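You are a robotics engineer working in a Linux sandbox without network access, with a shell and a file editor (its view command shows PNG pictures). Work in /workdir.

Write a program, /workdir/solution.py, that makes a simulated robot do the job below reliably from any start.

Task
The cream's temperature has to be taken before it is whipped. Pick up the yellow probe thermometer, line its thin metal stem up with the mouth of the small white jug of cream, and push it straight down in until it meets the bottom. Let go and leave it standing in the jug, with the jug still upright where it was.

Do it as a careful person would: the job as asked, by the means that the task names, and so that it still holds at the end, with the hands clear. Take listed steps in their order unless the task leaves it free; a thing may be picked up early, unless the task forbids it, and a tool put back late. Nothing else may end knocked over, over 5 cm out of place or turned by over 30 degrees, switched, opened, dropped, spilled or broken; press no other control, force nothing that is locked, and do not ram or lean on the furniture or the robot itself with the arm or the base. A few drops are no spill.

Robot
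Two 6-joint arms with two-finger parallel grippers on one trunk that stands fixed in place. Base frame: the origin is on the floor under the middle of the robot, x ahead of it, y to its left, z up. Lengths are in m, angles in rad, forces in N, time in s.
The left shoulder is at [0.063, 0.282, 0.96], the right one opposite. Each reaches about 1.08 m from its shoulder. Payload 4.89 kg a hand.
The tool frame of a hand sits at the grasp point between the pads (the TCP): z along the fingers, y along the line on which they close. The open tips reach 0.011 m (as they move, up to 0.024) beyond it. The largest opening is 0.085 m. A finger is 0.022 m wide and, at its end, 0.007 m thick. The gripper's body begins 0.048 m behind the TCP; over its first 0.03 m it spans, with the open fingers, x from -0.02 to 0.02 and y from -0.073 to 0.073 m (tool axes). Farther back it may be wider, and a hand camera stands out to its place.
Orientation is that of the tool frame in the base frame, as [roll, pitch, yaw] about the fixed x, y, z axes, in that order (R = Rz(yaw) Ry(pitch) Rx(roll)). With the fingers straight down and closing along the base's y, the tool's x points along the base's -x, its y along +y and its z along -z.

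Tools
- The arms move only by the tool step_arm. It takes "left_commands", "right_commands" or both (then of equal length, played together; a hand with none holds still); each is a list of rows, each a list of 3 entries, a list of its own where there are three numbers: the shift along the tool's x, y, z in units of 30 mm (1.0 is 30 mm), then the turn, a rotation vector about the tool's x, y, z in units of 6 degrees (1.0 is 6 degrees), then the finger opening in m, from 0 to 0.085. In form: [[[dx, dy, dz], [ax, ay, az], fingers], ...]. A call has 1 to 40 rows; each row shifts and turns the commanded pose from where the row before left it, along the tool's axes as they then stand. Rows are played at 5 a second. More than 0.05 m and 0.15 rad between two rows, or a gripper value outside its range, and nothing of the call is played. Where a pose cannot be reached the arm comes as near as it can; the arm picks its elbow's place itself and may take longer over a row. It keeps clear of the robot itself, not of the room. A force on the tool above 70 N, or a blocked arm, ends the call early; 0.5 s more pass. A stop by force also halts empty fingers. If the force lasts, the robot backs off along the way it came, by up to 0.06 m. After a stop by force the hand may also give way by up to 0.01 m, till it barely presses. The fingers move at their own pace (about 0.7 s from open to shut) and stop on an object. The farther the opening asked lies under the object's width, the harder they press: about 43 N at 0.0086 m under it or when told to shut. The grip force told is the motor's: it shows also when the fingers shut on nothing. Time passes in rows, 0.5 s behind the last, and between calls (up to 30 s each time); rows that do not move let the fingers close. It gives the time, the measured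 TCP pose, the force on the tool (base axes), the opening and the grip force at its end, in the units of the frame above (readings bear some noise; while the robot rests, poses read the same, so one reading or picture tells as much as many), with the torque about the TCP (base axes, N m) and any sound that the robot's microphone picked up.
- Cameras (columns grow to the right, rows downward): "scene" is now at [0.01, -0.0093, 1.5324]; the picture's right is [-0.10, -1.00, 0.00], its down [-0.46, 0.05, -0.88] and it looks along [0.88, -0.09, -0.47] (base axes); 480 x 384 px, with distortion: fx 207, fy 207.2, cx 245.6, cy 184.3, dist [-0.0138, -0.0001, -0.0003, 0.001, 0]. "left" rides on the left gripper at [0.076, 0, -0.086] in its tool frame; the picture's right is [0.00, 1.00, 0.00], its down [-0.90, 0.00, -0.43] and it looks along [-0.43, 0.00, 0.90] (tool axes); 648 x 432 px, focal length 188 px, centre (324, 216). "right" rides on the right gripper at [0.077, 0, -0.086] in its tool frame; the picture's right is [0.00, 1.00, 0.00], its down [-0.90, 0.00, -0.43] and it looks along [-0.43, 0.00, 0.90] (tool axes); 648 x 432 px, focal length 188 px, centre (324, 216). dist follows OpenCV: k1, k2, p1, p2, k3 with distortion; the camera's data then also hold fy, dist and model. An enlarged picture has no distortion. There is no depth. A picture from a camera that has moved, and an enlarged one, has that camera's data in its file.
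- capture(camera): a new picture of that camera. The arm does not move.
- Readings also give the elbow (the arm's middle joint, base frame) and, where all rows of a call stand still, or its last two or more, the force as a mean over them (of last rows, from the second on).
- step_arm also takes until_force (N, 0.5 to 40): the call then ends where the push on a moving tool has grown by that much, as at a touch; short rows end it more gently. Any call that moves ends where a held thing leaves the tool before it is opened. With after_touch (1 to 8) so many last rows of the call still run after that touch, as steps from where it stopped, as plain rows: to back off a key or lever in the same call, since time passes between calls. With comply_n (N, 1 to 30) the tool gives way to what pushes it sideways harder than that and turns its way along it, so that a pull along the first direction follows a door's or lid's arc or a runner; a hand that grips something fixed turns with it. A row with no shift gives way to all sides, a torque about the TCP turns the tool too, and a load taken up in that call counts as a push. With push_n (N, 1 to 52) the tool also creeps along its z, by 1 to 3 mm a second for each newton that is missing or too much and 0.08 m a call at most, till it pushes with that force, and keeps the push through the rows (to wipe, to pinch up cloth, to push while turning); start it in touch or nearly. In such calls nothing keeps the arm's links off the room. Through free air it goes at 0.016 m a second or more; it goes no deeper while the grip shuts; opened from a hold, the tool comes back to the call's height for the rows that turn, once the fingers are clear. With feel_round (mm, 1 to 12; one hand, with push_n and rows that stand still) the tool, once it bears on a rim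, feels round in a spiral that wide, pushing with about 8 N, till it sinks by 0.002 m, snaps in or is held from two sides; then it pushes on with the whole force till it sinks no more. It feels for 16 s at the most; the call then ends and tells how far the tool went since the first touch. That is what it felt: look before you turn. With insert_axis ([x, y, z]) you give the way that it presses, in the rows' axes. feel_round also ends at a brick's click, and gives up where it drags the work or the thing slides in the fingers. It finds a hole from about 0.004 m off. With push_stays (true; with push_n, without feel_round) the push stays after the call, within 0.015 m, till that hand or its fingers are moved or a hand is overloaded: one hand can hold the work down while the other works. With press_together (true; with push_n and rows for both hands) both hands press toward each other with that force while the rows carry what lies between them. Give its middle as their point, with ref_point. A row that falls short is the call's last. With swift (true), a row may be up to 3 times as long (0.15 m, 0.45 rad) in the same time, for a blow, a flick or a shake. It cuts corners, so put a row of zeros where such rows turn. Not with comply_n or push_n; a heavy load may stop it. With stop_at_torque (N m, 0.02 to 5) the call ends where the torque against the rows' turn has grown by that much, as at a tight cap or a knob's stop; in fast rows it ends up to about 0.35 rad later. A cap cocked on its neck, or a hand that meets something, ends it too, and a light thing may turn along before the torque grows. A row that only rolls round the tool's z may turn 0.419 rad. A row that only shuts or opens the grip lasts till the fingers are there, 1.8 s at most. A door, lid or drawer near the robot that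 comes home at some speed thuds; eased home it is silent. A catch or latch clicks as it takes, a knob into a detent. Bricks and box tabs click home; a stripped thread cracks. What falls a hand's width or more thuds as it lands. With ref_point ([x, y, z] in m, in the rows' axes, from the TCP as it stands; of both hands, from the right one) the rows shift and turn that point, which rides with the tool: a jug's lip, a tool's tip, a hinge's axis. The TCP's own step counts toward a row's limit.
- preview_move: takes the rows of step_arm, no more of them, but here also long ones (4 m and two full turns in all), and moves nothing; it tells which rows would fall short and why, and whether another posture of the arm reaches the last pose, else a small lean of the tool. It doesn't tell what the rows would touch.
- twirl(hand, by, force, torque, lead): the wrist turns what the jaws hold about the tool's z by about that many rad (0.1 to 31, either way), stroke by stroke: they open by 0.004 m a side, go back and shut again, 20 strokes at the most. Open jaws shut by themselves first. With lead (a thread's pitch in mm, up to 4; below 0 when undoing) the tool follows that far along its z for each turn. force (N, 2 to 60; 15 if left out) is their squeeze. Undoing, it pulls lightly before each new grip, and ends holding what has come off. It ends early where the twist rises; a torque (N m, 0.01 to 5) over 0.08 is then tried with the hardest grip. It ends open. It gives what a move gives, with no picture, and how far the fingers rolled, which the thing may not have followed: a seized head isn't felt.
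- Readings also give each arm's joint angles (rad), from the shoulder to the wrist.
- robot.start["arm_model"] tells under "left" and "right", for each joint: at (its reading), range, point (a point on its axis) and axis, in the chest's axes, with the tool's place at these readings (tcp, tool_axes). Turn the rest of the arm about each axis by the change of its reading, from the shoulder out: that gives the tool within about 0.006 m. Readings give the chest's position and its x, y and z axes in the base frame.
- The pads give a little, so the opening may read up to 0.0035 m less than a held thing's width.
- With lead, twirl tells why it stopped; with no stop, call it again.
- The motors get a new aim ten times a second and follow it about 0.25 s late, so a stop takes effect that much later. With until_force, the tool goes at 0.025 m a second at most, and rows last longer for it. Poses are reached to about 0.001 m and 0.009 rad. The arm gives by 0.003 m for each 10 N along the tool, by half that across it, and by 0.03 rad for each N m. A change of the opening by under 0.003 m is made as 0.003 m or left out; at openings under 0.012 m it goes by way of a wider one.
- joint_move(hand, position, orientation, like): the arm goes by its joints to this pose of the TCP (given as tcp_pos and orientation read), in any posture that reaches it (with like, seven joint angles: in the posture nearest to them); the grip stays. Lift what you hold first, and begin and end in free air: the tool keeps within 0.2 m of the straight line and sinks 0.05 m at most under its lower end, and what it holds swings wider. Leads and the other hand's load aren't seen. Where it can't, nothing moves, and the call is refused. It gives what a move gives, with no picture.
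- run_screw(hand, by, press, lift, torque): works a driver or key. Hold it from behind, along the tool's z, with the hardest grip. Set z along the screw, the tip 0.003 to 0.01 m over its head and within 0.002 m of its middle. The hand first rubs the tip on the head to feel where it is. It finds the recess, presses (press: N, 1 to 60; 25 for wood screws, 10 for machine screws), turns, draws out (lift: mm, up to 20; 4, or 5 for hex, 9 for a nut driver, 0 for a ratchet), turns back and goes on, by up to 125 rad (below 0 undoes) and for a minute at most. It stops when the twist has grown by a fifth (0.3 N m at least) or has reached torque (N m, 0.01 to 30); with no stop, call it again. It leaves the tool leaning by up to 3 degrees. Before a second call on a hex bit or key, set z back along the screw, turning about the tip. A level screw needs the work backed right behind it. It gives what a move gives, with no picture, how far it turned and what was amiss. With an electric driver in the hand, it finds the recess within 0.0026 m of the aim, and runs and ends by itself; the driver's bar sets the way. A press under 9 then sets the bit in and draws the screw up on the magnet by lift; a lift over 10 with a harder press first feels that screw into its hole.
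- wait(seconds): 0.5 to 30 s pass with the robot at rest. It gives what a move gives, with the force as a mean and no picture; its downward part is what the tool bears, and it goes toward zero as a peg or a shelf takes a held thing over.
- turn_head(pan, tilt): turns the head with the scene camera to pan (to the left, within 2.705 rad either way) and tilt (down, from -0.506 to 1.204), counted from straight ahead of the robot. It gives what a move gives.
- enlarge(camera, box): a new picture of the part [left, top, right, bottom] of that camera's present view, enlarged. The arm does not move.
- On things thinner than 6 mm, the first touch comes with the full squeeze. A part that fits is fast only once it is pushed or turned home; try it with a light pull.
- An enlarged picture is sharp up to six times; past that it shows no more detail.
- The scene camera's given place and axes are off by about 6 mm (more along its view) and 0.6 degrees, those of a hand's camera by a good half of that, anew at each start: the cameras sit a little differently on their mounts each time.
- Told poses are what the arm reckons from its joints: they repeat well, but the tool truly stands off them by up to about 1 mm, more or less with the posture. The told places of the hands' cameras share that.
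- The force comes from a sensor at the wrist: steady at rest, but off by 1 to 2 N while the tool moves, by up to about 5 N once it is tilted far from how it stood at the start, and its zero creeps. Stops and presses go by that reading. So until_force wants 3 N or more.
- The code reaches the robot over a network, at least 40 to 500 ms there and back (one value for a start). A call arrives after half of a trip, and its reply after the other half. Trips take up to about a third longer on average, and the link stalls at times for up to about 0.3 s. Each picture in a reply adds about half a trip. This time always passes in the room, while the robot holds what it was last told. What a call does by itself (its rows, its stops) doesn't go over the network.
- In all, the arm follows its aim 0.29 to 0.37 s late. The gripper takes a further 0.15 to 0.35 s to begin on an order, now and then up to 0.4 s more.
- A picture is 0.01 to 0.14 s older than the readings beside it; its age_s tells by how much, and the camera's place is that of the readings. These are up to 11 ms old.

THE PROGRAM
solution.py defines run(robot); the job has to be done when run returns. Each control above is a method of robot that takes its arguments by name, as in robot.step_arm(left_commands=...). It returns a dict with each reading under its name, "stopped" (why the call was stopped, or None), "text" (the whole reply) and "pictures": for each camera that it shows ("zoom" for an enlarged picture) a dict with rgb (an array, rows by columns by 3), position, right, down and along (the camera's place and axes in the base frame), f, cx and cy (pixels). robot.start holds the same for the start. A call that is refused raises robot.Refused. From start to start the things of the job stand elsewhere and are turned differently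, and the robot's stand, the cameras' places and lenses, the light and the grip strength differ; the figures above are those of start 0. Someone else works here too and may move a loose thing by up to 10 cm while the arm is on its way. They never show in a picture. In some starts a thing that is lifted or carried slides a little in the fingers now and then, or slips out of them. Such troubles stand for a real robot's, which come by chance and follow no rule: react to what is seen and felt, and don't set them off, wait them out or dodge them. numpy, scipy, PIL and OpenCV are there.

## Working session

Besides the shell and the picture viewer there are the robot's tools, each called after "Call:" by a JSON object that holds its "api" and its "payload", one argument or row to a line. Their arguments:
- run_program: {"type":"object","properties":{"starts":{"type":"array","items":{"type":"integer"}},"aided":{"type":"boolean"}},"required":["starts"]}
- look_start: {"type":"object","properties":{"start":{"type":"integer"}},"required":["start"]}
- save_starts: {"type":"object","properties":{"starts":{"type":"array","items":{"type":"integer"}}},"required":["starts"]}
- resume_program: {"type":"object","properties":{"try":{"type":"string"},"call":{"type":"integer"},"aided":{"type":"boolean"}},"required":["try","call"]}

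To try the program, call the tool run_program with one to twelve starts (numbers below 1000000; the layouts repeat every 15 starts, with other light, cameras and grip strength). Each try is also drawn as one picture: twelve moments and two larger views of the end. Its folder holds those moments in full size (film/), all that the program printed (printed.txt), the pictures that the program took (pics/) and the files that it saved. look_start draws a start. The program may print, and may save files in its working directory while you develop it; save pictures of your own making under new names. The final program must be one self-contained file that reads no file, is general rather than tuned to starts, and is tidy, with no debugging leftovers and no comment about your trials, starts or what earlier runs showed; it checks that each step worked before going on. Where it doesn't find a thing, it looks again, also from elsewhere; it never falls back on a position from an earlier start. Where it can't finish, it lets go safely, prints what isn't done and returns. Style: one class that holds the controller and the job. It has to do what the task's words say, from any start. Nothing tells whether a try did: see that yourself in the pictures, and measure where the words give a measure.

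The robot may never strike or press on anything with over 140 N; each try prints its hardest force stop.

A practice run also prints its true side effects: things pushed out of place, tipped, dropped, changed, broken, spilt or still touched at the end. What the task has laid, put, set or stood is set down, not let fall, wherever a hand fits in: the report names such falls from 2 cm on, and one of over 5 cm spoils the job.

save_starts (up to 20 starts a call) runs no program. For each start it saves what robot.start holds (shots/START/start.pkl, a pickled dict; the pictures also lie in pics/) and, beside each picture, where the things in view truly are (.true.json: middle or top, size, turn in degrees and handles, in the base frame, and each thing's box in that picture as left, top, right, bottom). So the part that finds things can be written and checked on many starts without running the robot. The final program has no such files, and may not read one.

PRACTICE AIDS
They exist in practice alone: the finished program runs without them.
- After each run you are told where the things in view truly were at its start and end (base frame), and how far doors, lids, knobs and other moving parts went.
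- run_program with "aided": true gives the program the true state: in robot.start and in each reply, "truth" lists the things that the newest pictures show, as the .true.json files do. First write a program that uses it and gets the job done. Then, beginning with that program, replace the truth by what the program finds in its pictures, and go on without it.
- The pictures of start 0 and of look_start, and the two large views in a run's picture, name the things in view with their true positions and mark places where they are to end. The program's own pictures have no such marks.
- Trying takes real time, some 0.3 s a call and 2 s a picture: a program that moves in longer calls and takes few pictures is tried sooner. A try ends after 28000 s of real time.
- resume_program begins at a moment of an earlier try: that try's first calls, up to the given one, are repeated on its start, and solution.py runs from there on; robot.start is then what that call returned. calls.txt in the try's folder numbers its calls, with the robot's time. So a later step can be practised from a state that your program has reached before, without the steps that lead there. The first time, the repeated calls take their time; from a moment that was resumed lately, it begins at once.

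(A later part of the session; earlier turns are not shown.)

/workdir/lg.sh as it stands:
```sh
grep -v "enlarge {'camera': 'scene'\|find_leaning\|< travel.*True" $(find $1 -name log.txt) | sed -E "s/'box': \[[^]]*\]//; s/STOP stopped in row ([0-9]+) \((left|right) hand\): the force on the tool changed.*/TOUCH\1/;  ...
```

Call:
{"api": "run_program", "payload": {
  "starts": [30,33,35,37,38,43],
  "aided": true
}}

```text
start 30: the program ran to its end; ended at 432 s after 229 calls; force stops 0; side effects: none; picture: runs/035_start30/film.png
truly, at the start (base frame, m): probe thermometer middle [0.811, -0.224, 0.882], turned -122.0 degrees; cream jug top [0.7, 0.273, 0.874], turned -122.0 degrees; jug of cream middle [0.712, 0.292, 0.925], turned -122.0 degrees; cream whipper whisk middle [0.801, -0.478, 1.192], turned to 0.0 degrees (shut 0.0, open 360.0)
truly, at the end (base frame, m): probe thermometer middle [0.685, 0.235, 0.982], turned 67.0 degrees; cream jug top [0.699, 0.272, 0.874], turned -121.0 degrees; cream whipper whisk middle [0.801, -0.478, 1.192], turned to 56.3 degrees (shut 0.0, open 360.0)
truly, parts that move: cream whipper whisk turns from 0 (shut) to 360 (open) degrees: 0 at the start, 0 to 56.3 on the way, 56.3 at the end; cream whipper head turns from 0 (shut) to 55 (open) degrees: 55 at the start, 55 to 55 on the way, 55 at the end
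Done: the thermometer stands on the bottom of the jug, resting against its rim.
calls 229 picks 6 drags 1 lays 1 pushes 3 lifts 2

start 33: the program ran to its end; ended at 482 s after 260 calls; force stops 0; side effects: none; picture: runs/035_start33/film.png
truly, at the start (base frame, m): probe thermometer middle [0.755, -0.072, 0.882], turned -86.0 degrees; cream jug top [0.865, 0.125, 0.874], turned -107.0 degrees; jug of cream middle [0.872, 0.147, 0.925], turned -107.0 degrees
truly, at the end (base frame, m): probe thermometer middle [0.881, 0.088, 0.982], turned 112.0 degrees
truly, parts that move: cream whipper whisk turns from 0 (shut) to 360 (open) degrees: 0 at the start, 0 to 0 on the way, 0 at the end
Done: the thermometer stands on the bottom of the jug, resting against its rim.
calls 260 picks 8 drags 1 lays 0 pushes 3 lifts 2

start 35: the program ran to its end; ended at 453 s after 241 calls; force stops 0; side effects: none; picture: runs/035_start35/film.png
truly, at the start (base frame, m): probe thermometer middle [0.945, -0.091, 0.882], turned -63.0 degrees; jug of cream middle [0.756, 0.008, 0.925], turned -131.0 degrees
truly, at the end (base frame, m): probe thermometer middle [0.704, -0.005, 0.982], turned -4.0 degrees; cream jug top [0.744, -0.009, 0.874], turned -131.0 degrees
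truly, parts that move: cream whipper whisk turns from 0 (shut) to 360 (open) degrees: 0 at the start, 0 to 0 on the way, 0 at the end; cream whipper head turns from 0 (shut) to 55 (open) degrees: 55 at the start, 55 to 55 on the way, 55 at the end
Done: the thermometer stands on the bottom of the jug, resting against its rim.
calls 241 picks 6 drags 1 lays 1 pushes 3 lifts 2

start 37: the program ran to its end; ended at 277 s after 164 calls; force stops 0; side effects: none; picture: runs/035_start37/film.png
truly, at the start (base frame, m): probe thermometer middle [0.79, 0.155, 0.882], turned -115.0 degrees; cream jug top [0.966, 0.21, 0.874], turned -52.0 degrees; jug of cream middle [0.952, 0.228, 0.925], turned -52.0 degrees
truly, at the end (base frame, m): probe thermometer middle [0.944, 0.179, 0.982], turned 60.0 degrees; cream jug top [0.967, 0.212, 0.874], turned -52.0 degrees; cream whipper whisk middle [0.801, -0.428, 1.192], turned to 0.0 degrees (shut 0.0, open 360.0)
truly, parts that move: cream whipper whisk turns from 0 (shut) to 360 (open) degrees: 0 at the start, 0 to 0 on the way, 0 at the end
Done: the thermometer stands on the bottom of the jug, resting against its rim.
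calls 164 picks 3 drags 1 lays 0 pushes 3 lifts 2

start 38: the program ran to its end; ended at 330 s after 214 calls; force stops 0; side effects: none; picture: runs/035_start38/film.png
truly, at the start (base frame, m): probe thermometer middle [0.788, 0.184, 0.882], turned 132.0 degrees; cream jug top [0.958, 0.396, 0.874], turned -26.0 degrees
truly, at the end (base frame, m): probe thermometer middle [0.927, 0.432, 0.982], turned -46.0 degrees; cream jug top [0.956, 0.404, 0.874], turned -26.0 degrees
Done: the thermometer stands on the bottom of the jug, resting against its rim.
calls 214 picks 5 drags 1 lays 1 pushes 3 lifts 2

start 43: the program ran to its end; ended at 285 s after 165 calls; force stops 0; side effects: none; picture: runs/035_start43/film.png
truly, at the start (base frame, m): probe thermometer middle [0.864, -0.105, 0.882], turned -14.0 degrees; cream jug top [1.04, 0.272, 0.874], turned 144.0 degrees; cream whipper whisk middle [0.801, -0.478, 1.192], turned to 0.0 degrees (shut 0.0, open 360.0); whipper bowl middle [0.843, -0.493, 0.969], turned -90.0 degrees
truly, at the end (base frame, m): probe thermometer middle [1.027, 0.237, 0.982], turned 73.0 degrees; cream jug top [1.041, 0.275, 0.874], turned 143.0 degrees; cream whipper whisk middle [0.801, -0.478, 1.192], turned to 0.0 degrees (shut 0.0, open 360.0)
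truly, parts that move: cream whipper whisk turns from 0 (shut) to 360 (open) degrees: 0 at the start, 0 to 0 on the way, 0 at the end
Done: the thermometer stands on the bottom of the jug, resting against its rim.
calls 165 picks 3 drags 1 lays 0 pushes 3 lifts 2
```

```bash
cd /workdir && sh lg.sh runs/035_start30 170 | grep -v "find_lying\|stem_sign\|enlarge\|seen_grip\|check_grip" | sed -n 1,110p
```

```text
#1 turn_head {'pan': 0.0, 'tilt': 0.58} TH [0.811, -0.224, 0.882] yaw -122.0 tilt 0 ft [0.87, 0.894] ; JUG [0.7, 0.273, 0.874]
#2 t=4.1 left 10 rows -> [0.3796 0.4301 1.1998] F[0.1 0.7 0.6] op 0.0851 
#3 t=6.6 right 8 rows -> [ 0.3794 -0.43    1.2007] F[-0.1  0.1  0.2] op 0.0851 
> take_stock ()
  #4 capture {'camera': 'scene'} TH [0.811, -0.224, 0.882] yaw -122.0 tilt 0 ft [0.87, 0.894] ; JUG [0.7, 0.273, 0.874]
  < find_rim ((0.0430, 0.1100), [0.93 0.1  0.98]) = ([0.7087 0.2643 0.98  ], 0.7906)  
  < find_rim ((0.0340, 0.0950), [0.95  0.05  0.965]) = ([1.0545 0.0136 0.965 ], 0.9445)  
  < find_rim ((0.1150, 0.1670), [ 0.9   -0.45   1.037]) = ([ 0.839  -0.5039  1.037 ], 0.6578)  
  > measure_jug ()
    #9 t=15.0 left 19 rows -> [0.7474 0.2551 1.1204] F[-0.1  0.1  0.2] op 0.0851 
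    < find_rim ((0.0430, 0.1100), [0.7087 0.2643 0.98  ]) = ([0.7034 0.2663 0.98  ], 0.6349)  
    #11 t=20.2 left 17 rows -> [0.3808 0.4307 1.2004] F[0.  0.8 0. ] op 0.0851 
    < find_rim ((0.0430, 0.1100), [0.7034 0.2663 0.98  ]) = ([0.7075 0.2643 0.98  ], 0.7987)  
  < measure_jug  = None (0.9s) 
  #13 capture {'camera': 'scene'} TH [0.811, -0.224, 0.882] yaw -122.0 tilt 0 ft [0.87, 0.894] ; JUG [0.7, 0.273, 0.874]
  < find_rim ((0.0340, 0.0950), [0.95  0.05  0.965]) = ([1.049  0.0173 0.965 ], 0.9595)  
  < find_rim ((0.1150, 0.1670), [ 0.9   -0.45   1.037]) = ([ 0.8306 -0.4957  1.037 ], 0.6721)  
  > measure_probe ()
    #18 t=29.6 right 23 rows -> [ 0.8453 -0.1732  1.0276] F[-0.7 -0.3 -0.1] op 0.0851 
    < find_rim ((0.0340, 0.0950), [1.049  0.0173 0.965 ]) = ([1.0521 0.0284 0.965 ], 0.4903)  
  < measure_probe  = None  
< take_stock  = False (3.8s) 
> drag_clear ()
  #20 t=37.1 right 29 rows -> [ 0.7882 -0.2637  0.9644] F[-1.   0.  -0.3] op 0.0553 
  #22 t=38.7 right 1 rows -> [ 0.7879 -0.2614  0.9558] F[-1.2  0.2 -0.2] op 0.0553 
  #23 t=41.8 right 10 rows -> [ 0.7964 -0.2485  0.9032] F[-1.2  0.  -0.2] op 0.0553 
  #24 t=44.3 right 11 rows -> [ 0.7964 -0.2478  0.8923] F[-1.4 -0.3  0.7] op 0.0553 TOUCH9
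  #25 t=45.6 right 2 rows -> [ 0.7967 -0.248   0.8972] F[-0.8 -0.4 -0.7] op 0.0553 
  < feel_counter  = True  
  #27 t=48.4 right 3 rows -> [ 0.7967 -0.2479  0.897 ] F[-0.9 -0.2 -0.5] op 0.0038 
  #28 t=51.5 right 11 rows -> [ 0.8315 -0.212   0.8979] F[-1.4 -0.1 -0.8] op 0.0038 
  #29 t=53.5 right 3 rows -> [ 0.8316 -0.2122  0.898 ] F[-1.2 -0.1 -1. ] op 0.0280 
  #30 t=55.8 right 3 rows -> [ 0.8315 -0.2122  0.898 ] F[-1.1 -0.5 -0.9] op 0.0339 
  #31 t=57.7 right 3 rows -> [ 0.8316 -0.2122  0.898 ] F[-1.2 -0.3 -0.8] op 0.0549 
  #32 t=60.2 right 8 rows -> [ 0.8217 -0.2268  0.9665] F[-0.8 -0.1 -0.8] op 0.0549 
< drag_clear  = None  
> take_stock ()
  #33 t=66.6 right 26 rows -> [ 0.3803 -0.4306  1.1985] F[0.4 0.1 0.2] op 0.0847 
  #34 capture {'camera': 'scene'} TH [0.846, -0.189, 0.882] yaw -122.0 tilt 0 ft [0.87, 0.894] ; JUG [0.7, 0.273, 0.874]
  < find_rim ((0.0340, 0.0950), [0.95  0.05  0.965]) = ([1.0486 0.0173 0.965 ], 0.9597) (0.7s) 
  < find_rim ((0.1150, 0.1670), [ 0.9   -0.45   1.037]) = ([ 0.8306 -0.4957  1.037 ], 0.6800)  
  < find_rim ((0.0430, 0.1100), [0.7034 0.2663 0.98  ]) = ([0.7043 0.266  0.98  ], 0.8031)  
  > measure_probe ()
    #40 t=76.2 right 24 rows -> [ 0.8803 -0.1389  1.0252] F[-0.8 -0.5 -0.3] op 0.0847 
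    < find_rim ((0.0340, 0.0950), [1.0486 0.0173 0.965 ]) = ([1.0519 0.0275 0.965 ], 0.5148)  
  < measure_probe  = None  
< take_stock  = False (2.0s) 
< plan_grasp  = (right, P[-0.0120 -0.0000 0.0135|x 1.000 0.000 0.000|z 0.00 0.00 -1.00], False)  
> pick_up (right, P[-0.0120 -0.0000 0.0135|x 1.000 0.000 0.000|z 0.00 0.00 -1.00], False)
  #42 t=80.5 right 10 rows -> [ 0.8765 -0.1425  0.9653] F[ 0.2 -0.3  0.3] op 0.0549 
  #44 t=82.1 right 1 rows -> [ 0.8756 -0.1396  0.9564] F[ 0.2  0.1 -0.1] op 0.0549 
  #45 t=85.3 right 10 rows -> [ 0.8756 -0.1397  0.8995] F[0.5 0.2 0.6] op 0.0549 
  #46 t=87.7 right 11 rows -> [ 0.8755 -0.1398  0.8901] F[-0.2 -0.1  1.4] op 0.0549 TOUCH8
  #47 t=89.0 right 2 rows -> [ 0.8758 -0.1397  0.8954] F[-0.2  0.1  0. ] op 0.0549 
  < feel_counter  = True  
  #49 t=91.7 right 3 rows -> [ 0.8758 -0.1397  0.8955] F[-0.2  0.   0.1] op 0.0241 
  #50 t=93.9 right 6 rows -> [ 0.8756 -0.1397  0.9658] F[-0.1 -0.3 -0.7] op 0.0241 
< pick_up  = True  
> lay_down (((0.7323, left, P[0.0299 -0.0000 0.0170|x 0.996 -0.000 0.087|z 0.09 0.00 -1.00]), (0.6001, left, P[0.0199 -0.0000 0.0162|x 0.996 -0.000 0.087|z 0.09 0.00 -1.0
  #51 t=97.1 right 8 rows -> [ 0.8203 -0.111   0.9653] F[ 0.  -0.2 -0.6] op 0.0241 
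  #52 t=98.6 right 3 rows -> [ 0.8206 -0.113   0.9306] F[ 0.1  0.2 -0.3] op 0.0241 
  > set_down ()
    #53 t=103.4 right 31 rows -> [ 0.8209 -0.1129  0.8951] F[0.2 0.2 0.6] op 0.0241 TOUCH20
    #54 t=105.3 right 3 rows -> [ 0.8209 -0.1129  0.8951] F[ 0.3 -0.1  0.3] op 0.0280 
    #55 t=107.2 right 3 rows -> [ 0.8209 -0.1129  0.895 ] F[0.4 0.1 0.3] op 0.0339 
    #56 t=109.1 right 3 rows -> [ 0.8209 -0.1129  0.895 ] F[ 0.2 -0.2  0.3] op 0.0549 
    #57 t=111.6 right 8 rows -> [ 0.8201 -0.1129  0.9654] F[ 0.2 -0.1  0. ] op 0.0549 
  < set_down  = None  
< lay_down  = None  
> take_stock ()
  #58 t=117.8 right 25 rows -> [ 0.3818 -0.4313  1.2004] F[0.3 0.  0.3] op 0.0847 
  #59 capture {'camera': 'scene'} TH [0.821, -0.17, 0.882] yaw -90.0 tilt 0 ft [0.87, 0.894] ; JUG [0.7, 0.273, 0.874]
  < find_rim ((0.0340, 0.0950), [0.95  0.05  0.965]) = ([1.0488 0.0173 0.965 ], 0.9597) (0.7s) 
  < find_rim ((0.1150, 0.1670), [ 0.9   -0.45   1.037]) = ([ 0.8303 -0.4957  1.037 ], 0.6803)  
  < find_rim ((0.0430, 0.1100), [0.7034 0.2663 0.98  ]) = ([0.7036 0.2663 0.98  ], 0.7972)  
  > measure_probe ()
    #65 t=127.3 right 24 rows -> [ 0.822  -0.1121  1.0256] F[-1.  -0.4 -0.4] op 0.0847 
    < find_rim ((0.0340, 0.0950), [1.0488 0.0173 0.965 ]) = ([1.0524 0.0257 0.965 ], 0.8464)  
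  < measure_probe  = None  
< take_stock  = False (1.9s) 
< plan_grasp  = (left, P[0.0173 -0.0000 0.0283|x 0.866 -0.000 0.500|z 0.50 0.00 -0.87], True)  
> pick_up (left, P[0.0173 -0.0000 0.0283|x 0.866 -0.000 0.500|z 0.50 0.00 -0.87], True)
  #67 t=134.2 right 24 rows -> [ 0.3809 -0.4325  1.1991] F[0.2 0.  0.3] op 0.0847 
  #68 t=141.2 left 29 rows -> [ 0.8202 -0.041   0.9587] F[ 0.3 -0.4 -1.8] op 0.0553 
  #70 t=142.8 left 1 rows -> [ 0.8246 -0.0431  0.9504] F[-0.1 -0.3 -1.7] op 0.0553 
  #71 t=145.8 left 10 rows -> [ 0.8244 -0.0709  0.9014] F[-0.3 -0.6 -2.3] op 0.0553 
  #72 t=148.1 left 10 rows -> [ 0.8254 -0.0722  0.8929] F[-0.6  0.1 -1.7] op 0.0553 TOUCH8
  #73 t=149.4 left 2 rows -> [ 0.8242 -0.0743  0.898 ] F[-0.8 -0.2 -2.5] op 0.0553 
  < feel_counter  = True  
  #75 t=152.0 left 3 rows -> [ 0.8241 -0.0743  0.8981] F[-0.1 -0.2 -2.7] op 0.0241 
  < measure_grip  = True  grip P[0.0169 -0.0000 0.0284|x 0.865 0.000 0.501|z 0.50 -0.00 -0.87]
  #78 t=155.2 left 6 rows -> [ 0.8241 -0.0743  0.9678] F[ 0.2 -0.4 -3.8] op 0.0241 
< pick_up  = True (1.4s) 
> line_up ()
  < find_rim ((0.0430, 0.1100), [0.7434 0.2063 0.98  ]) = ([0.7039 0.2623 0.98  ], 0.2392)  
  #82 t=164.3 left 32 rows -> [0.7309 0.2151 1.2356] F[-1.3 -1.  -1.3] op 0.0241 
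  < find_rim ((0.0430, 0.1100), [0.7434 0.2063 0.98  ]) = ([0.7044 0.2666 0.98  ], 0.8213)  
  #86 t=168.2 left 6 rows -> [0.6899 0.2727 1.2355] F[-1.8 -0.8 -0.2] op 0.0241 
  < find_rim ((0.0430, 0.1100), [0.7044 0.2666 0.98  ]) = ([0.7036 0.2661 0.98  ], 0.7767)  
< line_up  = 2.7489 (1.2s) 
> push_in ()
  #90 t=175.4 left 16 rows -> [0.6904 0.2731 1.1149] F[-1.5 -0.4 -0.1] op 0.0241 
  #91 t=177.8 left 14 rows -> [0.6893 0.2729 1.1042] F[-1.3 -1.1  1.6] op 0.0241 TOUCH8
  < find_rim ((0.0430, 0.1100), [0.7033 0.269  0.98  ]) = ([0.6994 0.2743 0.98  ], 0.6767)  
  #95 t=181.4 left 6 rows -> [0.6895 0.2729 1.1042] F[-1.5 -0.7  1.5] op 0.0241 
< push_in  = True  
> rest_on_rim (2.7489)
  #96 t=182.5 left 1 rows -> [0.6862 0.2718 1.1039] F[-0.8 -0.5  0.2] op 0.0241 
  #97 t=188.0 left 23 rows -> [0.651  0.1915 1.0674] F[-2.   0.6  2.3] op 0.0241 
  #98 t=189.9 left 3 rows -> [0.6512 0.1912 1.0665] F[-2.1  0.   1.7] op 0.0280 
```

View /workdir/runs/035_start30/film.png

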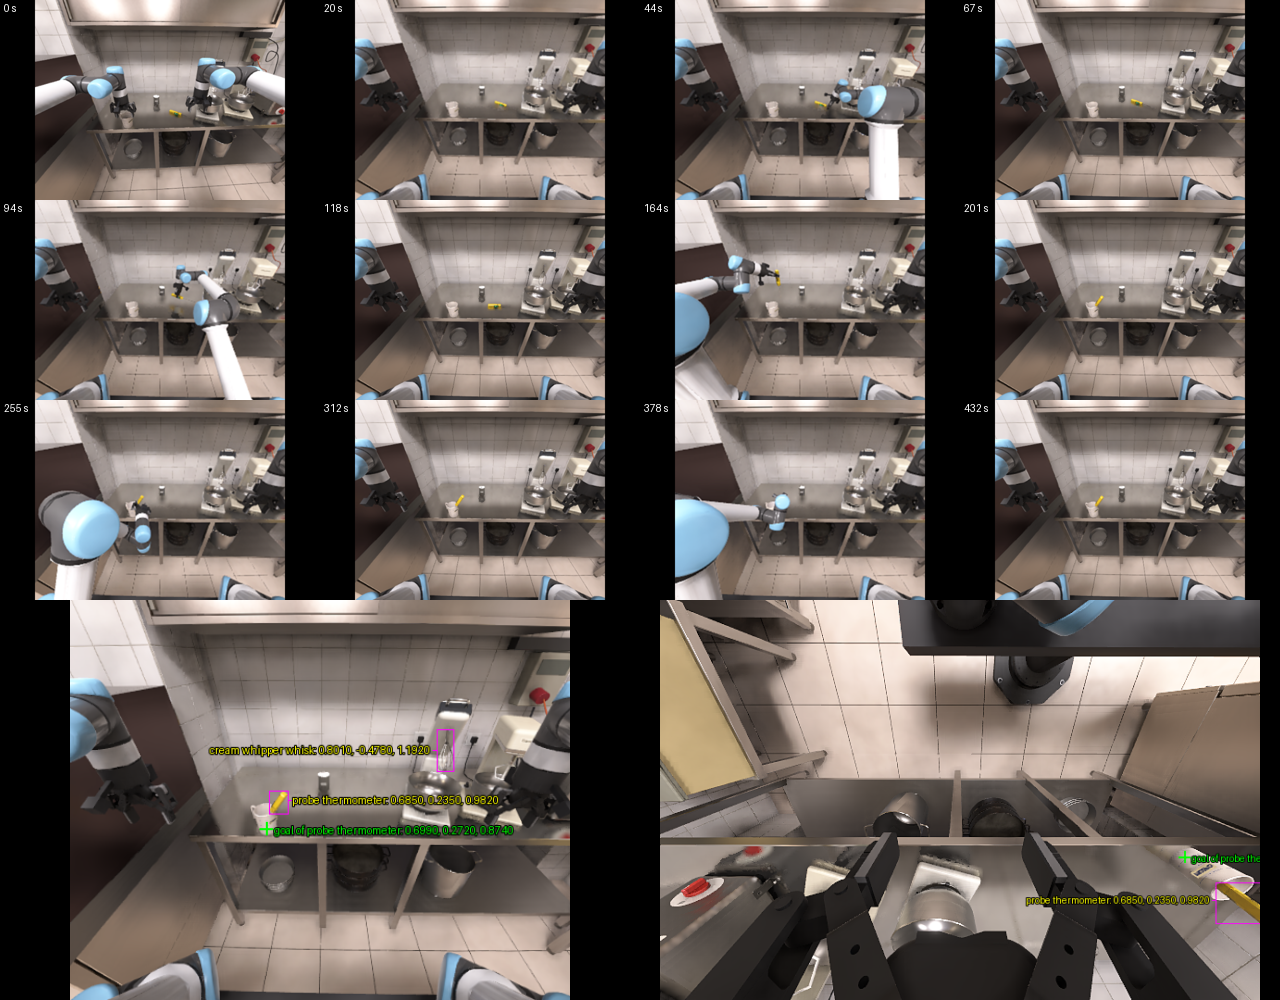

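```bash
cd /workdir && wc -l main.py && cat main.py | sed -n 1,330p
```

```text
1175 main.py
"""Stand the probe thermometer in the jug of cream.

The head camera surveys the counter and the hand cameras take the close looks.
One hand picks the thermometer up by its handle, turns it upright, pushes it
straight down to the bottom of the jug and eases it against the rim before
letting go, since it would topple the jug if it fell over by itself.  Where no
hand can do both the pick and the push, the thermometer is first laid down at a
handier place.

Poses are 4 x 4 matrices, singly or in stacks.  The thermometer's own frame sits
in the middle of its handle, with x toward the tip and y between the two faces
that the pads hold.  A "grip" is the thermometer's pose in the tool frame.
"""
import itertools

import cv2
import numpy as np
from scipy.optimize import least_squares
from scipy.spatial.transform import Rotation

UP = np.array([0.0, 0.0, 1.0])
HANDS = ("left", "right")
SIDE = {"left": -1.0, "right": 1.0}

# The robot's links, m.
SHOULDER = {"left": np.array([0.06, 0.42, 0.96]), "right": np.array([0.06, -0.42, 0.96])}
UPPER_ARM, FOREARM, WRIST_ASIDE, WRIST, HAND = 0.425, 0.392, 0.134, 0.1, 0.242
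FINGER_TIP, FINGER_HALF_WIDTH = 0.0235, 0.011
WIDE, AJAR, SHUT = 0.085, 0.055, 0.0

# Sizes of the things, m.  Round ones are (radius of the rim, height of the rim).
COUNTER_HEIGHT = 0.87
HANDLE_LENGTH, HANDLE_WIDTH, HANDLE_BEVEL, TIP_AT = 0.127, 0.024, 0.004, 0.195
JUG, DREDGER, BOWL = (0.043, 0.11), (0.034, 0.095), (0.115, 0.167)
WHISK, BASE = (0.09, 0.55), (0.135, 0.03)  # the whipper above and below its bowl
JUG_FLOOR, JUG_WITH_HANDLE = 0.004, 0.085
REST_FOOT, REST_LEAN = 0.033, np.radians(33.0)  # tip at the wall, stem at the opposite rim

HOVER = 0.03      # of the tip over the rim
STAND_OFF = 0.07  # of the fingers before a grasp and after a release
TOUCH = 4.0       # N
USABLE = 0.25     # least ease (see Job.ease) of a pose that is used


def unit(v):
    return v / np.linalg.norm(v, axis=-1, keepdims=True)


def dot(a, b):
    return (a * b).sum(-1)


def level(heading):
    """Horizontal unit vectors."""
    return np.stack([np.cos(heading), np.sin(heading), np.zeros_like(heading)], -1)


def frame(x, z, origin):
    x, z, origin = np.broadcast_arrays(x, z, origin)
    pose = np.zeros(x.shape[:-1] + (4, 4))
    pose[..., :3, :] = np.stack([x, np.cross(z, x), z, origin], -1)
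    pose[..., 3, 3] = 1.0
    return pose


def shifted(pose, by):
    """The pose moved by a vector of its parent frame."""
    return frame(pose[..., :3, 0], pose[..., :3, 2], pose[..., :3, 3] + by)


def backed(pose, by):
    """The tool pose drawn back along its fingers."""
    return shifted(pose, -by * pose[..., :3, 2])


def carry(pose, points):
    """Points of a frame, seen from its parent."""
    return points @ np.swapaxes(pose[..., :3, :3], -1, -2) + pose[..., None, :3, 3]


def difference(a, b):
    """Shift and rotation vector from pose a to pose b, in the axes of a."""
    step = np.linalg.inv(a) @ b
    return step[:3, 3], Rotation.from_matrix(step[:3, :3]).as_rotvec()


def near(a, b, metres, degrees):
    shift, turn = difference(a, b)
    return np.linalg.norm(shift) < metres and np.linalg.norm(turn) < np.radians(degrees)


def corners(middle, reach):
    """Of a box that has this reach to either side of its middle."""
    return middle + np.array(list(itertools.product((-1, 1), repeat=3))) * reach


def hull(pixels):
    return pixels[cv2.convexHull(pixels.astype(np.float32), returnPoints=False)[:, 0]]


def outward(polygon):
    """Normals of the sides of a hull."""
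    return unit((np.roll(polygon, -1, 0) - polygon)[:, ::-1] * [1, -1])


def outside(polygon, pixels):
    """How far pixels lie outside a hull; below 0 inside."""
    return (pixels @ outward(polygon).T - dot(polygon, outward(polygon))).max(1)


def walk(polygon, count=200):
    """Evenly spaced points round a hull, and its normals there."""
    ring = np.vstack([polygon, polygon[:1]])
    walked = np.concatenate([[0], np.cumsum(np.linalg.norm(np.diff(ring, axis=0), axis=1))])
    stops = np.linspace(0, walked[-1], count, endpoint=False)
    points = np.column_stack([np.interp(stops, walked, ring[:, k]) for k in (0, 1)])
    return points, outward(polygon)[np.searchsorted(walked, stops, "right") - 1]


def common_area(*hulls):
    common = hulls[0].astype(np.float32)
    for other in hulls[1:]:
        area, common = cv2.intersectConvexConvex(common, other.astype(np.float32))
        if area < 1:
            return 0.0
    return cv2.contourArea(common)


def sample(image, pixels):
    return cv2.remap(image, pixels.astype(np.float32), None, cv2.INTER_LINEAR, borderMode=cv2.BORDER_REPLICATE)


class Job:
    """The controller and the job.  A RuntimeError means that the job cannot go on."""

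    def __init__(self, robot):
        self.robot = robot
        self.now = robot.start
        self.fingers = {hand: WIDE for hand in HANDS}
        self.lens = dict(robot.start["pictures"])
        self.mount = {hand: np.linalg.inv(self.tool(hand)) @ self.eye_of(self.lens[hand]) for hand in HANDS}
        self.body = {hand: self.body_slope(self.lens[hand]) for hand in HANDS}
        self.head_fix, self.hand_fix = np.eye(3), {hand: np.eye(4) for hand in HANDS}
        self.head_set = False                       # the head camera has been made to agree with a hand's
        self.counter = COUNTER_HEIGHT
        self.jug = self.dredger = self.bowl = None  # middles of their rims
        self.probe = None                           # pose of the thermometer while no hand has it
        self.probe_seen = False                     # a hand's camera has shown it there since it was last touched
        self.holder = self.grip = None
        self.grip_seen = False                      # the last look at the held thermometer showed its pose
        self.been_at_jug = False                    # it has been carried to the jug, so it may be in it
        self.left_standing = None                   # its pose when it was let go in the jug, pushed home
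        self.misses = 0
        self.random = np.random.default_rng(0)

    # ------------------------------------------------------------------ arm model

    @staticmethod
    def joints_for(hand, pose):
        """Joint angles, elbow up, for tool poses; NaN where they are out of reach."""
        side, x, z = SIDE[hand], pose[..., :3, 0], pose[..., :3, 2]
        wrist = pose[..., :3, 3] - HAND * z - SHOULDER[hand]
        with np.errstate(invalid="ignore", divide="ignore"):
            heading = (np.arctan2(wrist[..., 1], wrist[..., 0])
                       - np.arcsin(side * WRIST_ASIDE / np.hypot(wrist[..., 0], wrist[..., 1])))
            ahead, across = level(heading), level(heading + np.pi / 2)
            link = unit(np.cross(z, across))
            out, up = dot(wrist - WRIST * link, ahead), (wrist - WRIST * link)[..., 2]
            elbow = np.arccos((out ** 2 + up ** 2 - UPPER_ARM ** 2 - FOREARM ** 2) / (2 * UPPER_ARM * FOREARM))
            lift = np.arctan2(out, up) - np.arctan2(FOREARM * np.sin(elbow), UPPER_ARM + FOREARM * np.cos(elbow))
            pitch = lift + elbow + np.pi / 2 - np.arctan2(dot(link, ahead), link[..., 2])
            swing = np.arccos(side * dot(z, across))
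            roll = side * np.arctan2(-dot(x, np.cross(z, link)), -dot(x, link))
        return np.stack([side * heading, lift, elbow, pitch, swing, roll], -1)

    @staticmethod
    def posture(hand, joints):
        """The tool pose at these joint angles, and balls (middles, radii) that fill the arm and hand."""
        side = SIDE[hand]
        _, lift, elbow, pitch, swing, roll = np.moveaxis(joints[..., None], -2, 0)
        ahead, across = level(side * joints[..., 0]), level(side * joints[..., 0] + np.pi / 2)

        def slope(angle):
            return np.sin(angle) * ahead + np.cos(angle) * UP

        link = slope(lift + elbow - pitch + np.pi / 2)
        bend = SHOULDER[hand] + UPPER_ARM * slope(lift)
        cuff = bend + FOREARM * slope(lift + elbow)
        knuckle = cuff + side * WRIST_ASIDE * across
        z = side * np.cos(swing) * across + np.sin(swing) * np.cross(across, link)
        x = -np.cos(roll) * link - np.sin(side * roll) * np.cross(z, link)
        tool = frame(x, z, knuckle + WRIST * link + HAND * z)
        arm = ([bend + t * (cuff - bend) for t in (0.3, 0.55, 0.7, 0.85)]
               + [cuff + side * t * across for t in (-0.012, 0.04, 0.09)]
               + [knuckle + t * link for t in (-0.02, 0.03, 0.065)])
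        gripper = np.array([[0, 0, -0.262, 0.045], [0, 0, -0.21, 0.045], [0, 0, -0.16, 0.045],
                            [0, 0, -0.115, 0.045], [-0.04, 0, -0.115, 0.025], [0.076, 0, -0.095, 0.022],
                            [0, 0.04, -0.075, 0.028], [0, -0.04, -0.075, 0.028],
                            [0, 0.04, -0.04, 0.02], [0, -0.04, -0.04, 0.02],
                            [0, 0.028, 0.005, 0.015], [0, -0.028, 0.005, 0.015]])
        middles = np.concatenate([np.stack(arm, -2), carry(tool, gripper[:, :3])], -2)
        return tool, middles, np.concatenate([np.full(len(arm), 0.045), gripper[:, 3]])

    def columns(self):
        """Upright cylinders (x, y, radius, top) round the things that must not be touched."""
        found = []
        if self.jug is not None:
            found.append([*self.jug[:2], JUG_WITH_HANDLE, self.jug[2]])
        if self.dredger is not None:
            found.append([*self.dredger[:2], DREDGER[0] + 0.005, self.dredger[2]])
        if self.bowl is not None:
            found += [[*self.bowl[:2], radius, self.counter + height] for radius, height in (WHISK, BOWL, BASE)]
        return found

    def clearance(self, middles, radii, columns):
        """Room between balls and the columns or the bounds of the working space."""
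        x, y, z = np.moveaxis(middles, -1, 0)
        side_bound = 0.585 if self.jug is None else max(0.585, self.jug[1] + 0.13)
        room = np.minimum(np.maximum(side_bound - y, 0.1 - x), np.maximum(1.53 - z, 0.8 - x))
        for cx, cy, radius, top in columns:
            aside, above = np.hypot(x - cx, y - cy) - radius, z - top
            apart = np.hypot(np.maximum(aside, 0), np.maximum(above, 0))
            room = np.minimum(room, np.where(apart > 0, apart, np.maximum(aside, above)))
        return room - radii

    def ease(self, hand, joints, grip=None, working=False):
        """How well the arm can stand at these angles: 1 with room to spare, 0 or less not at all.

        With a grip the thermometer in the hand counts too.  A working hand may have its
        fingers on the counter.
        """
        tool, middles, radii = self.posture(hand, joints)
        columns = self.columns()
        for probe in (self.probe, self.left_standing):
            if probe is not None and not working:
                columns += [[x, y, 0.015, z + 0.015] for x, y, z in carry(probe, self.spine())]
        if grip is not None:
            middles = np.concatenate([middles, carry(tool @ grip, self.spine())], -2)
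            radii = np.concatenate([radii, np.where(self.spine()[:, 0] < HANDLE_LENGTH / 2, 0.015, 0.003)])
        over_counter = np.maximum(middles[..., 2] - self.counter, 0.55 - middles[..., 0]) - radii
        if working:
            over_counter = over_counter[..., radii > 0.021]
        room = np.minimum(self.clearance(middles, radii, columns).min(-1), over_counter.min(-1))
        _, _, elbow, pitch, swing, roll = np.moveaxis(joints, -1, 0)
        margins = [room / 0.05, (elbow - 0.08) / 0.5, (2.8 - elbow) / 0.2, (4.7 - pitch) / 0.3, (pitch + 1.1) / 0.3,
                   (np.sin(swing) - 0.3) / 0.3, (3.02 - np.abs(roll)) / 0.2, np.ones_like(room)]
        return np.nan_to_num(np.min(margins, 0), nan=-9.0)

    def work_ease(self, hand, *poses):
        """The least ease over tool poses that the hand passes in straight moves, one after the other."""
        joints = [self.joints_for(hand, pose) for pose in poses]
        least = self.ease(hand, joints[0], working=True)
        for before, after in zip(joints, joints[1:]):
            least = np.minimum(least, self.ease(hand, after, working=True))
            least = np.where(np.abs(after - before)[..., 5] > np.pi, -9.0, least)
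        return least

    @staticmethod
    def spine():
        """Points along the thermometer, in its own frame."""
        return np.linspace(-0.055, TIP_AT, 9)[:, None] * [1.0, 0.0, 0.0]

    # ------------------------------------------------------------------ moving

    def tool(self, hand):
        axes = Rotation.from_euler("xyz", self.now[hand + "_orientation"]).as_matrix()
        return frame(axes[:, 0], axes[:, 2], np.array(self.now[hand + "_tcp_pos"]))

    def play(self, hand, poses, **options):
        """Lead the tool through these poses.  False where the move was stopped."""
        rows = []
        for before, after in zip([self.tool(hand), *poses], poses):
            shift, turn = difference(before, after)
            rows.append([(shift / 0.03).tolist(), (turn / np.radians(6)).tolist(), self.fingers[hand]])
        for part in np.array_split(np.arange(len(rows)), (len(rows) + 39) // 40):
            self.now = self.robot.step_arm(**{hand + "_commands": [rows[i] for i in part]}, **options)
            if self.now["stopped"]:
                return False
        return True

    def straight(self, hand, goal, step=0.02, **options):
        start = self.tool(hand)
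        shift, turn = difference(start, goal)
        count = int(max(np.linalg.norm(shift) / step, np.linalg.norm(turn) / 0.06)) + 1
        shares = np.arange(1, count + 1)[:, None] / count
        axes = Rotation.from_rotvec(shares * turn).as_matrix()
        return self.play(hand, start @ frame(axes[..., 0], axes[..., 2], shares * shift), **options)

    def travel(self, hand, goal):
        """Go to a tool pose on a curve of the joints that keeps clear of everything known."""
        grip = self.grip if self.holder == hand else None
        start, end = self.joints_for(hand, self.tool(hand)), self.joints_for(hand, goal)
        if np.isnan(start).any():
            start = np.delete(self.now[hand + "_joint angles"], 2)

        def curve(bends, shares):
            t = shares[:, None]
            return start + t * (end - start) + 4 * t * (1 - t) * ((1 - t) * bends[..., :1, :] + t * bends[..., 1:, :])

        shares = np.linspace(0, 1, 33)
        wanted = np.interp(shares, [0, 0.25, 0.75, 1], [self.ease(hand, start, grip), 1, 1, self.ease(hand, end, grip)])
        best = np.zeros((2, 6))
        for spread in (0.3, 0.2, 0.1, 0.05):
            bends = best + self.random.normal(0, spread, (250, 2, 6)) * self.random.random((250, 1, 1))
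            bends[0] = best
            joints = curve(bends, shares)
            lack = np.maximum(wanted - self.ease(hand, joints, grip), 0).max(-1)
            cost = 3 * lack + 0.3 * np.linalg.norm(bends, axis=(1, 2))
            if grip is not None:
                load = (self.posture(hand, joints)[0] @ grip)[..., :3, 3]
                cost += 8 * np.maximum(self.front() - load[..., 0], 0).mean(-1) + 2 * load[..., 2].mean(-1)
            best = bends[cost.argmin()]
        if self.ease(hand, curve(best, shares), grip).min() < min(0.1, wanted[0] - 0.1):
            return False

        fine = np.linspace(0, 1, 400)
        poses = self.posture(hand, curve(best, fine))[0]
        moved = np.linalg.norm(np.diff(poses[:, :3, 3], axis=0), axis=1)
        turned = np.linalg.norm(np.diff(poses[:, :3, :3], axis=0), axis=(1, 2)) / np.sqrt(2)
        rows = np.concatenate([[0], np.cumsum(np.maximum(moved / 0.035, turned / 0.11))])
        count = int(1.25 * rows[-1]) + 2
        pace = np.cumsum(np.minimum(np.minimum(np.arange(1, count + 1), np.arange(count, 0, -1)), 3))
        return self.play(hand, self.posture(hand, curve(best, np.interp(pace / pace[-1] * rows[-1], rows, fine)))[0])

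    def set_fingers(self, hand, opening):
        self.fingers[hand] = opening
        self.now = self.robot.step_arm(**{hand + "_commands": [[[0, 0, 0], [0, 0, 0], opening]] * 3})

    @staticmethod
    def rest_pose(hand):
```

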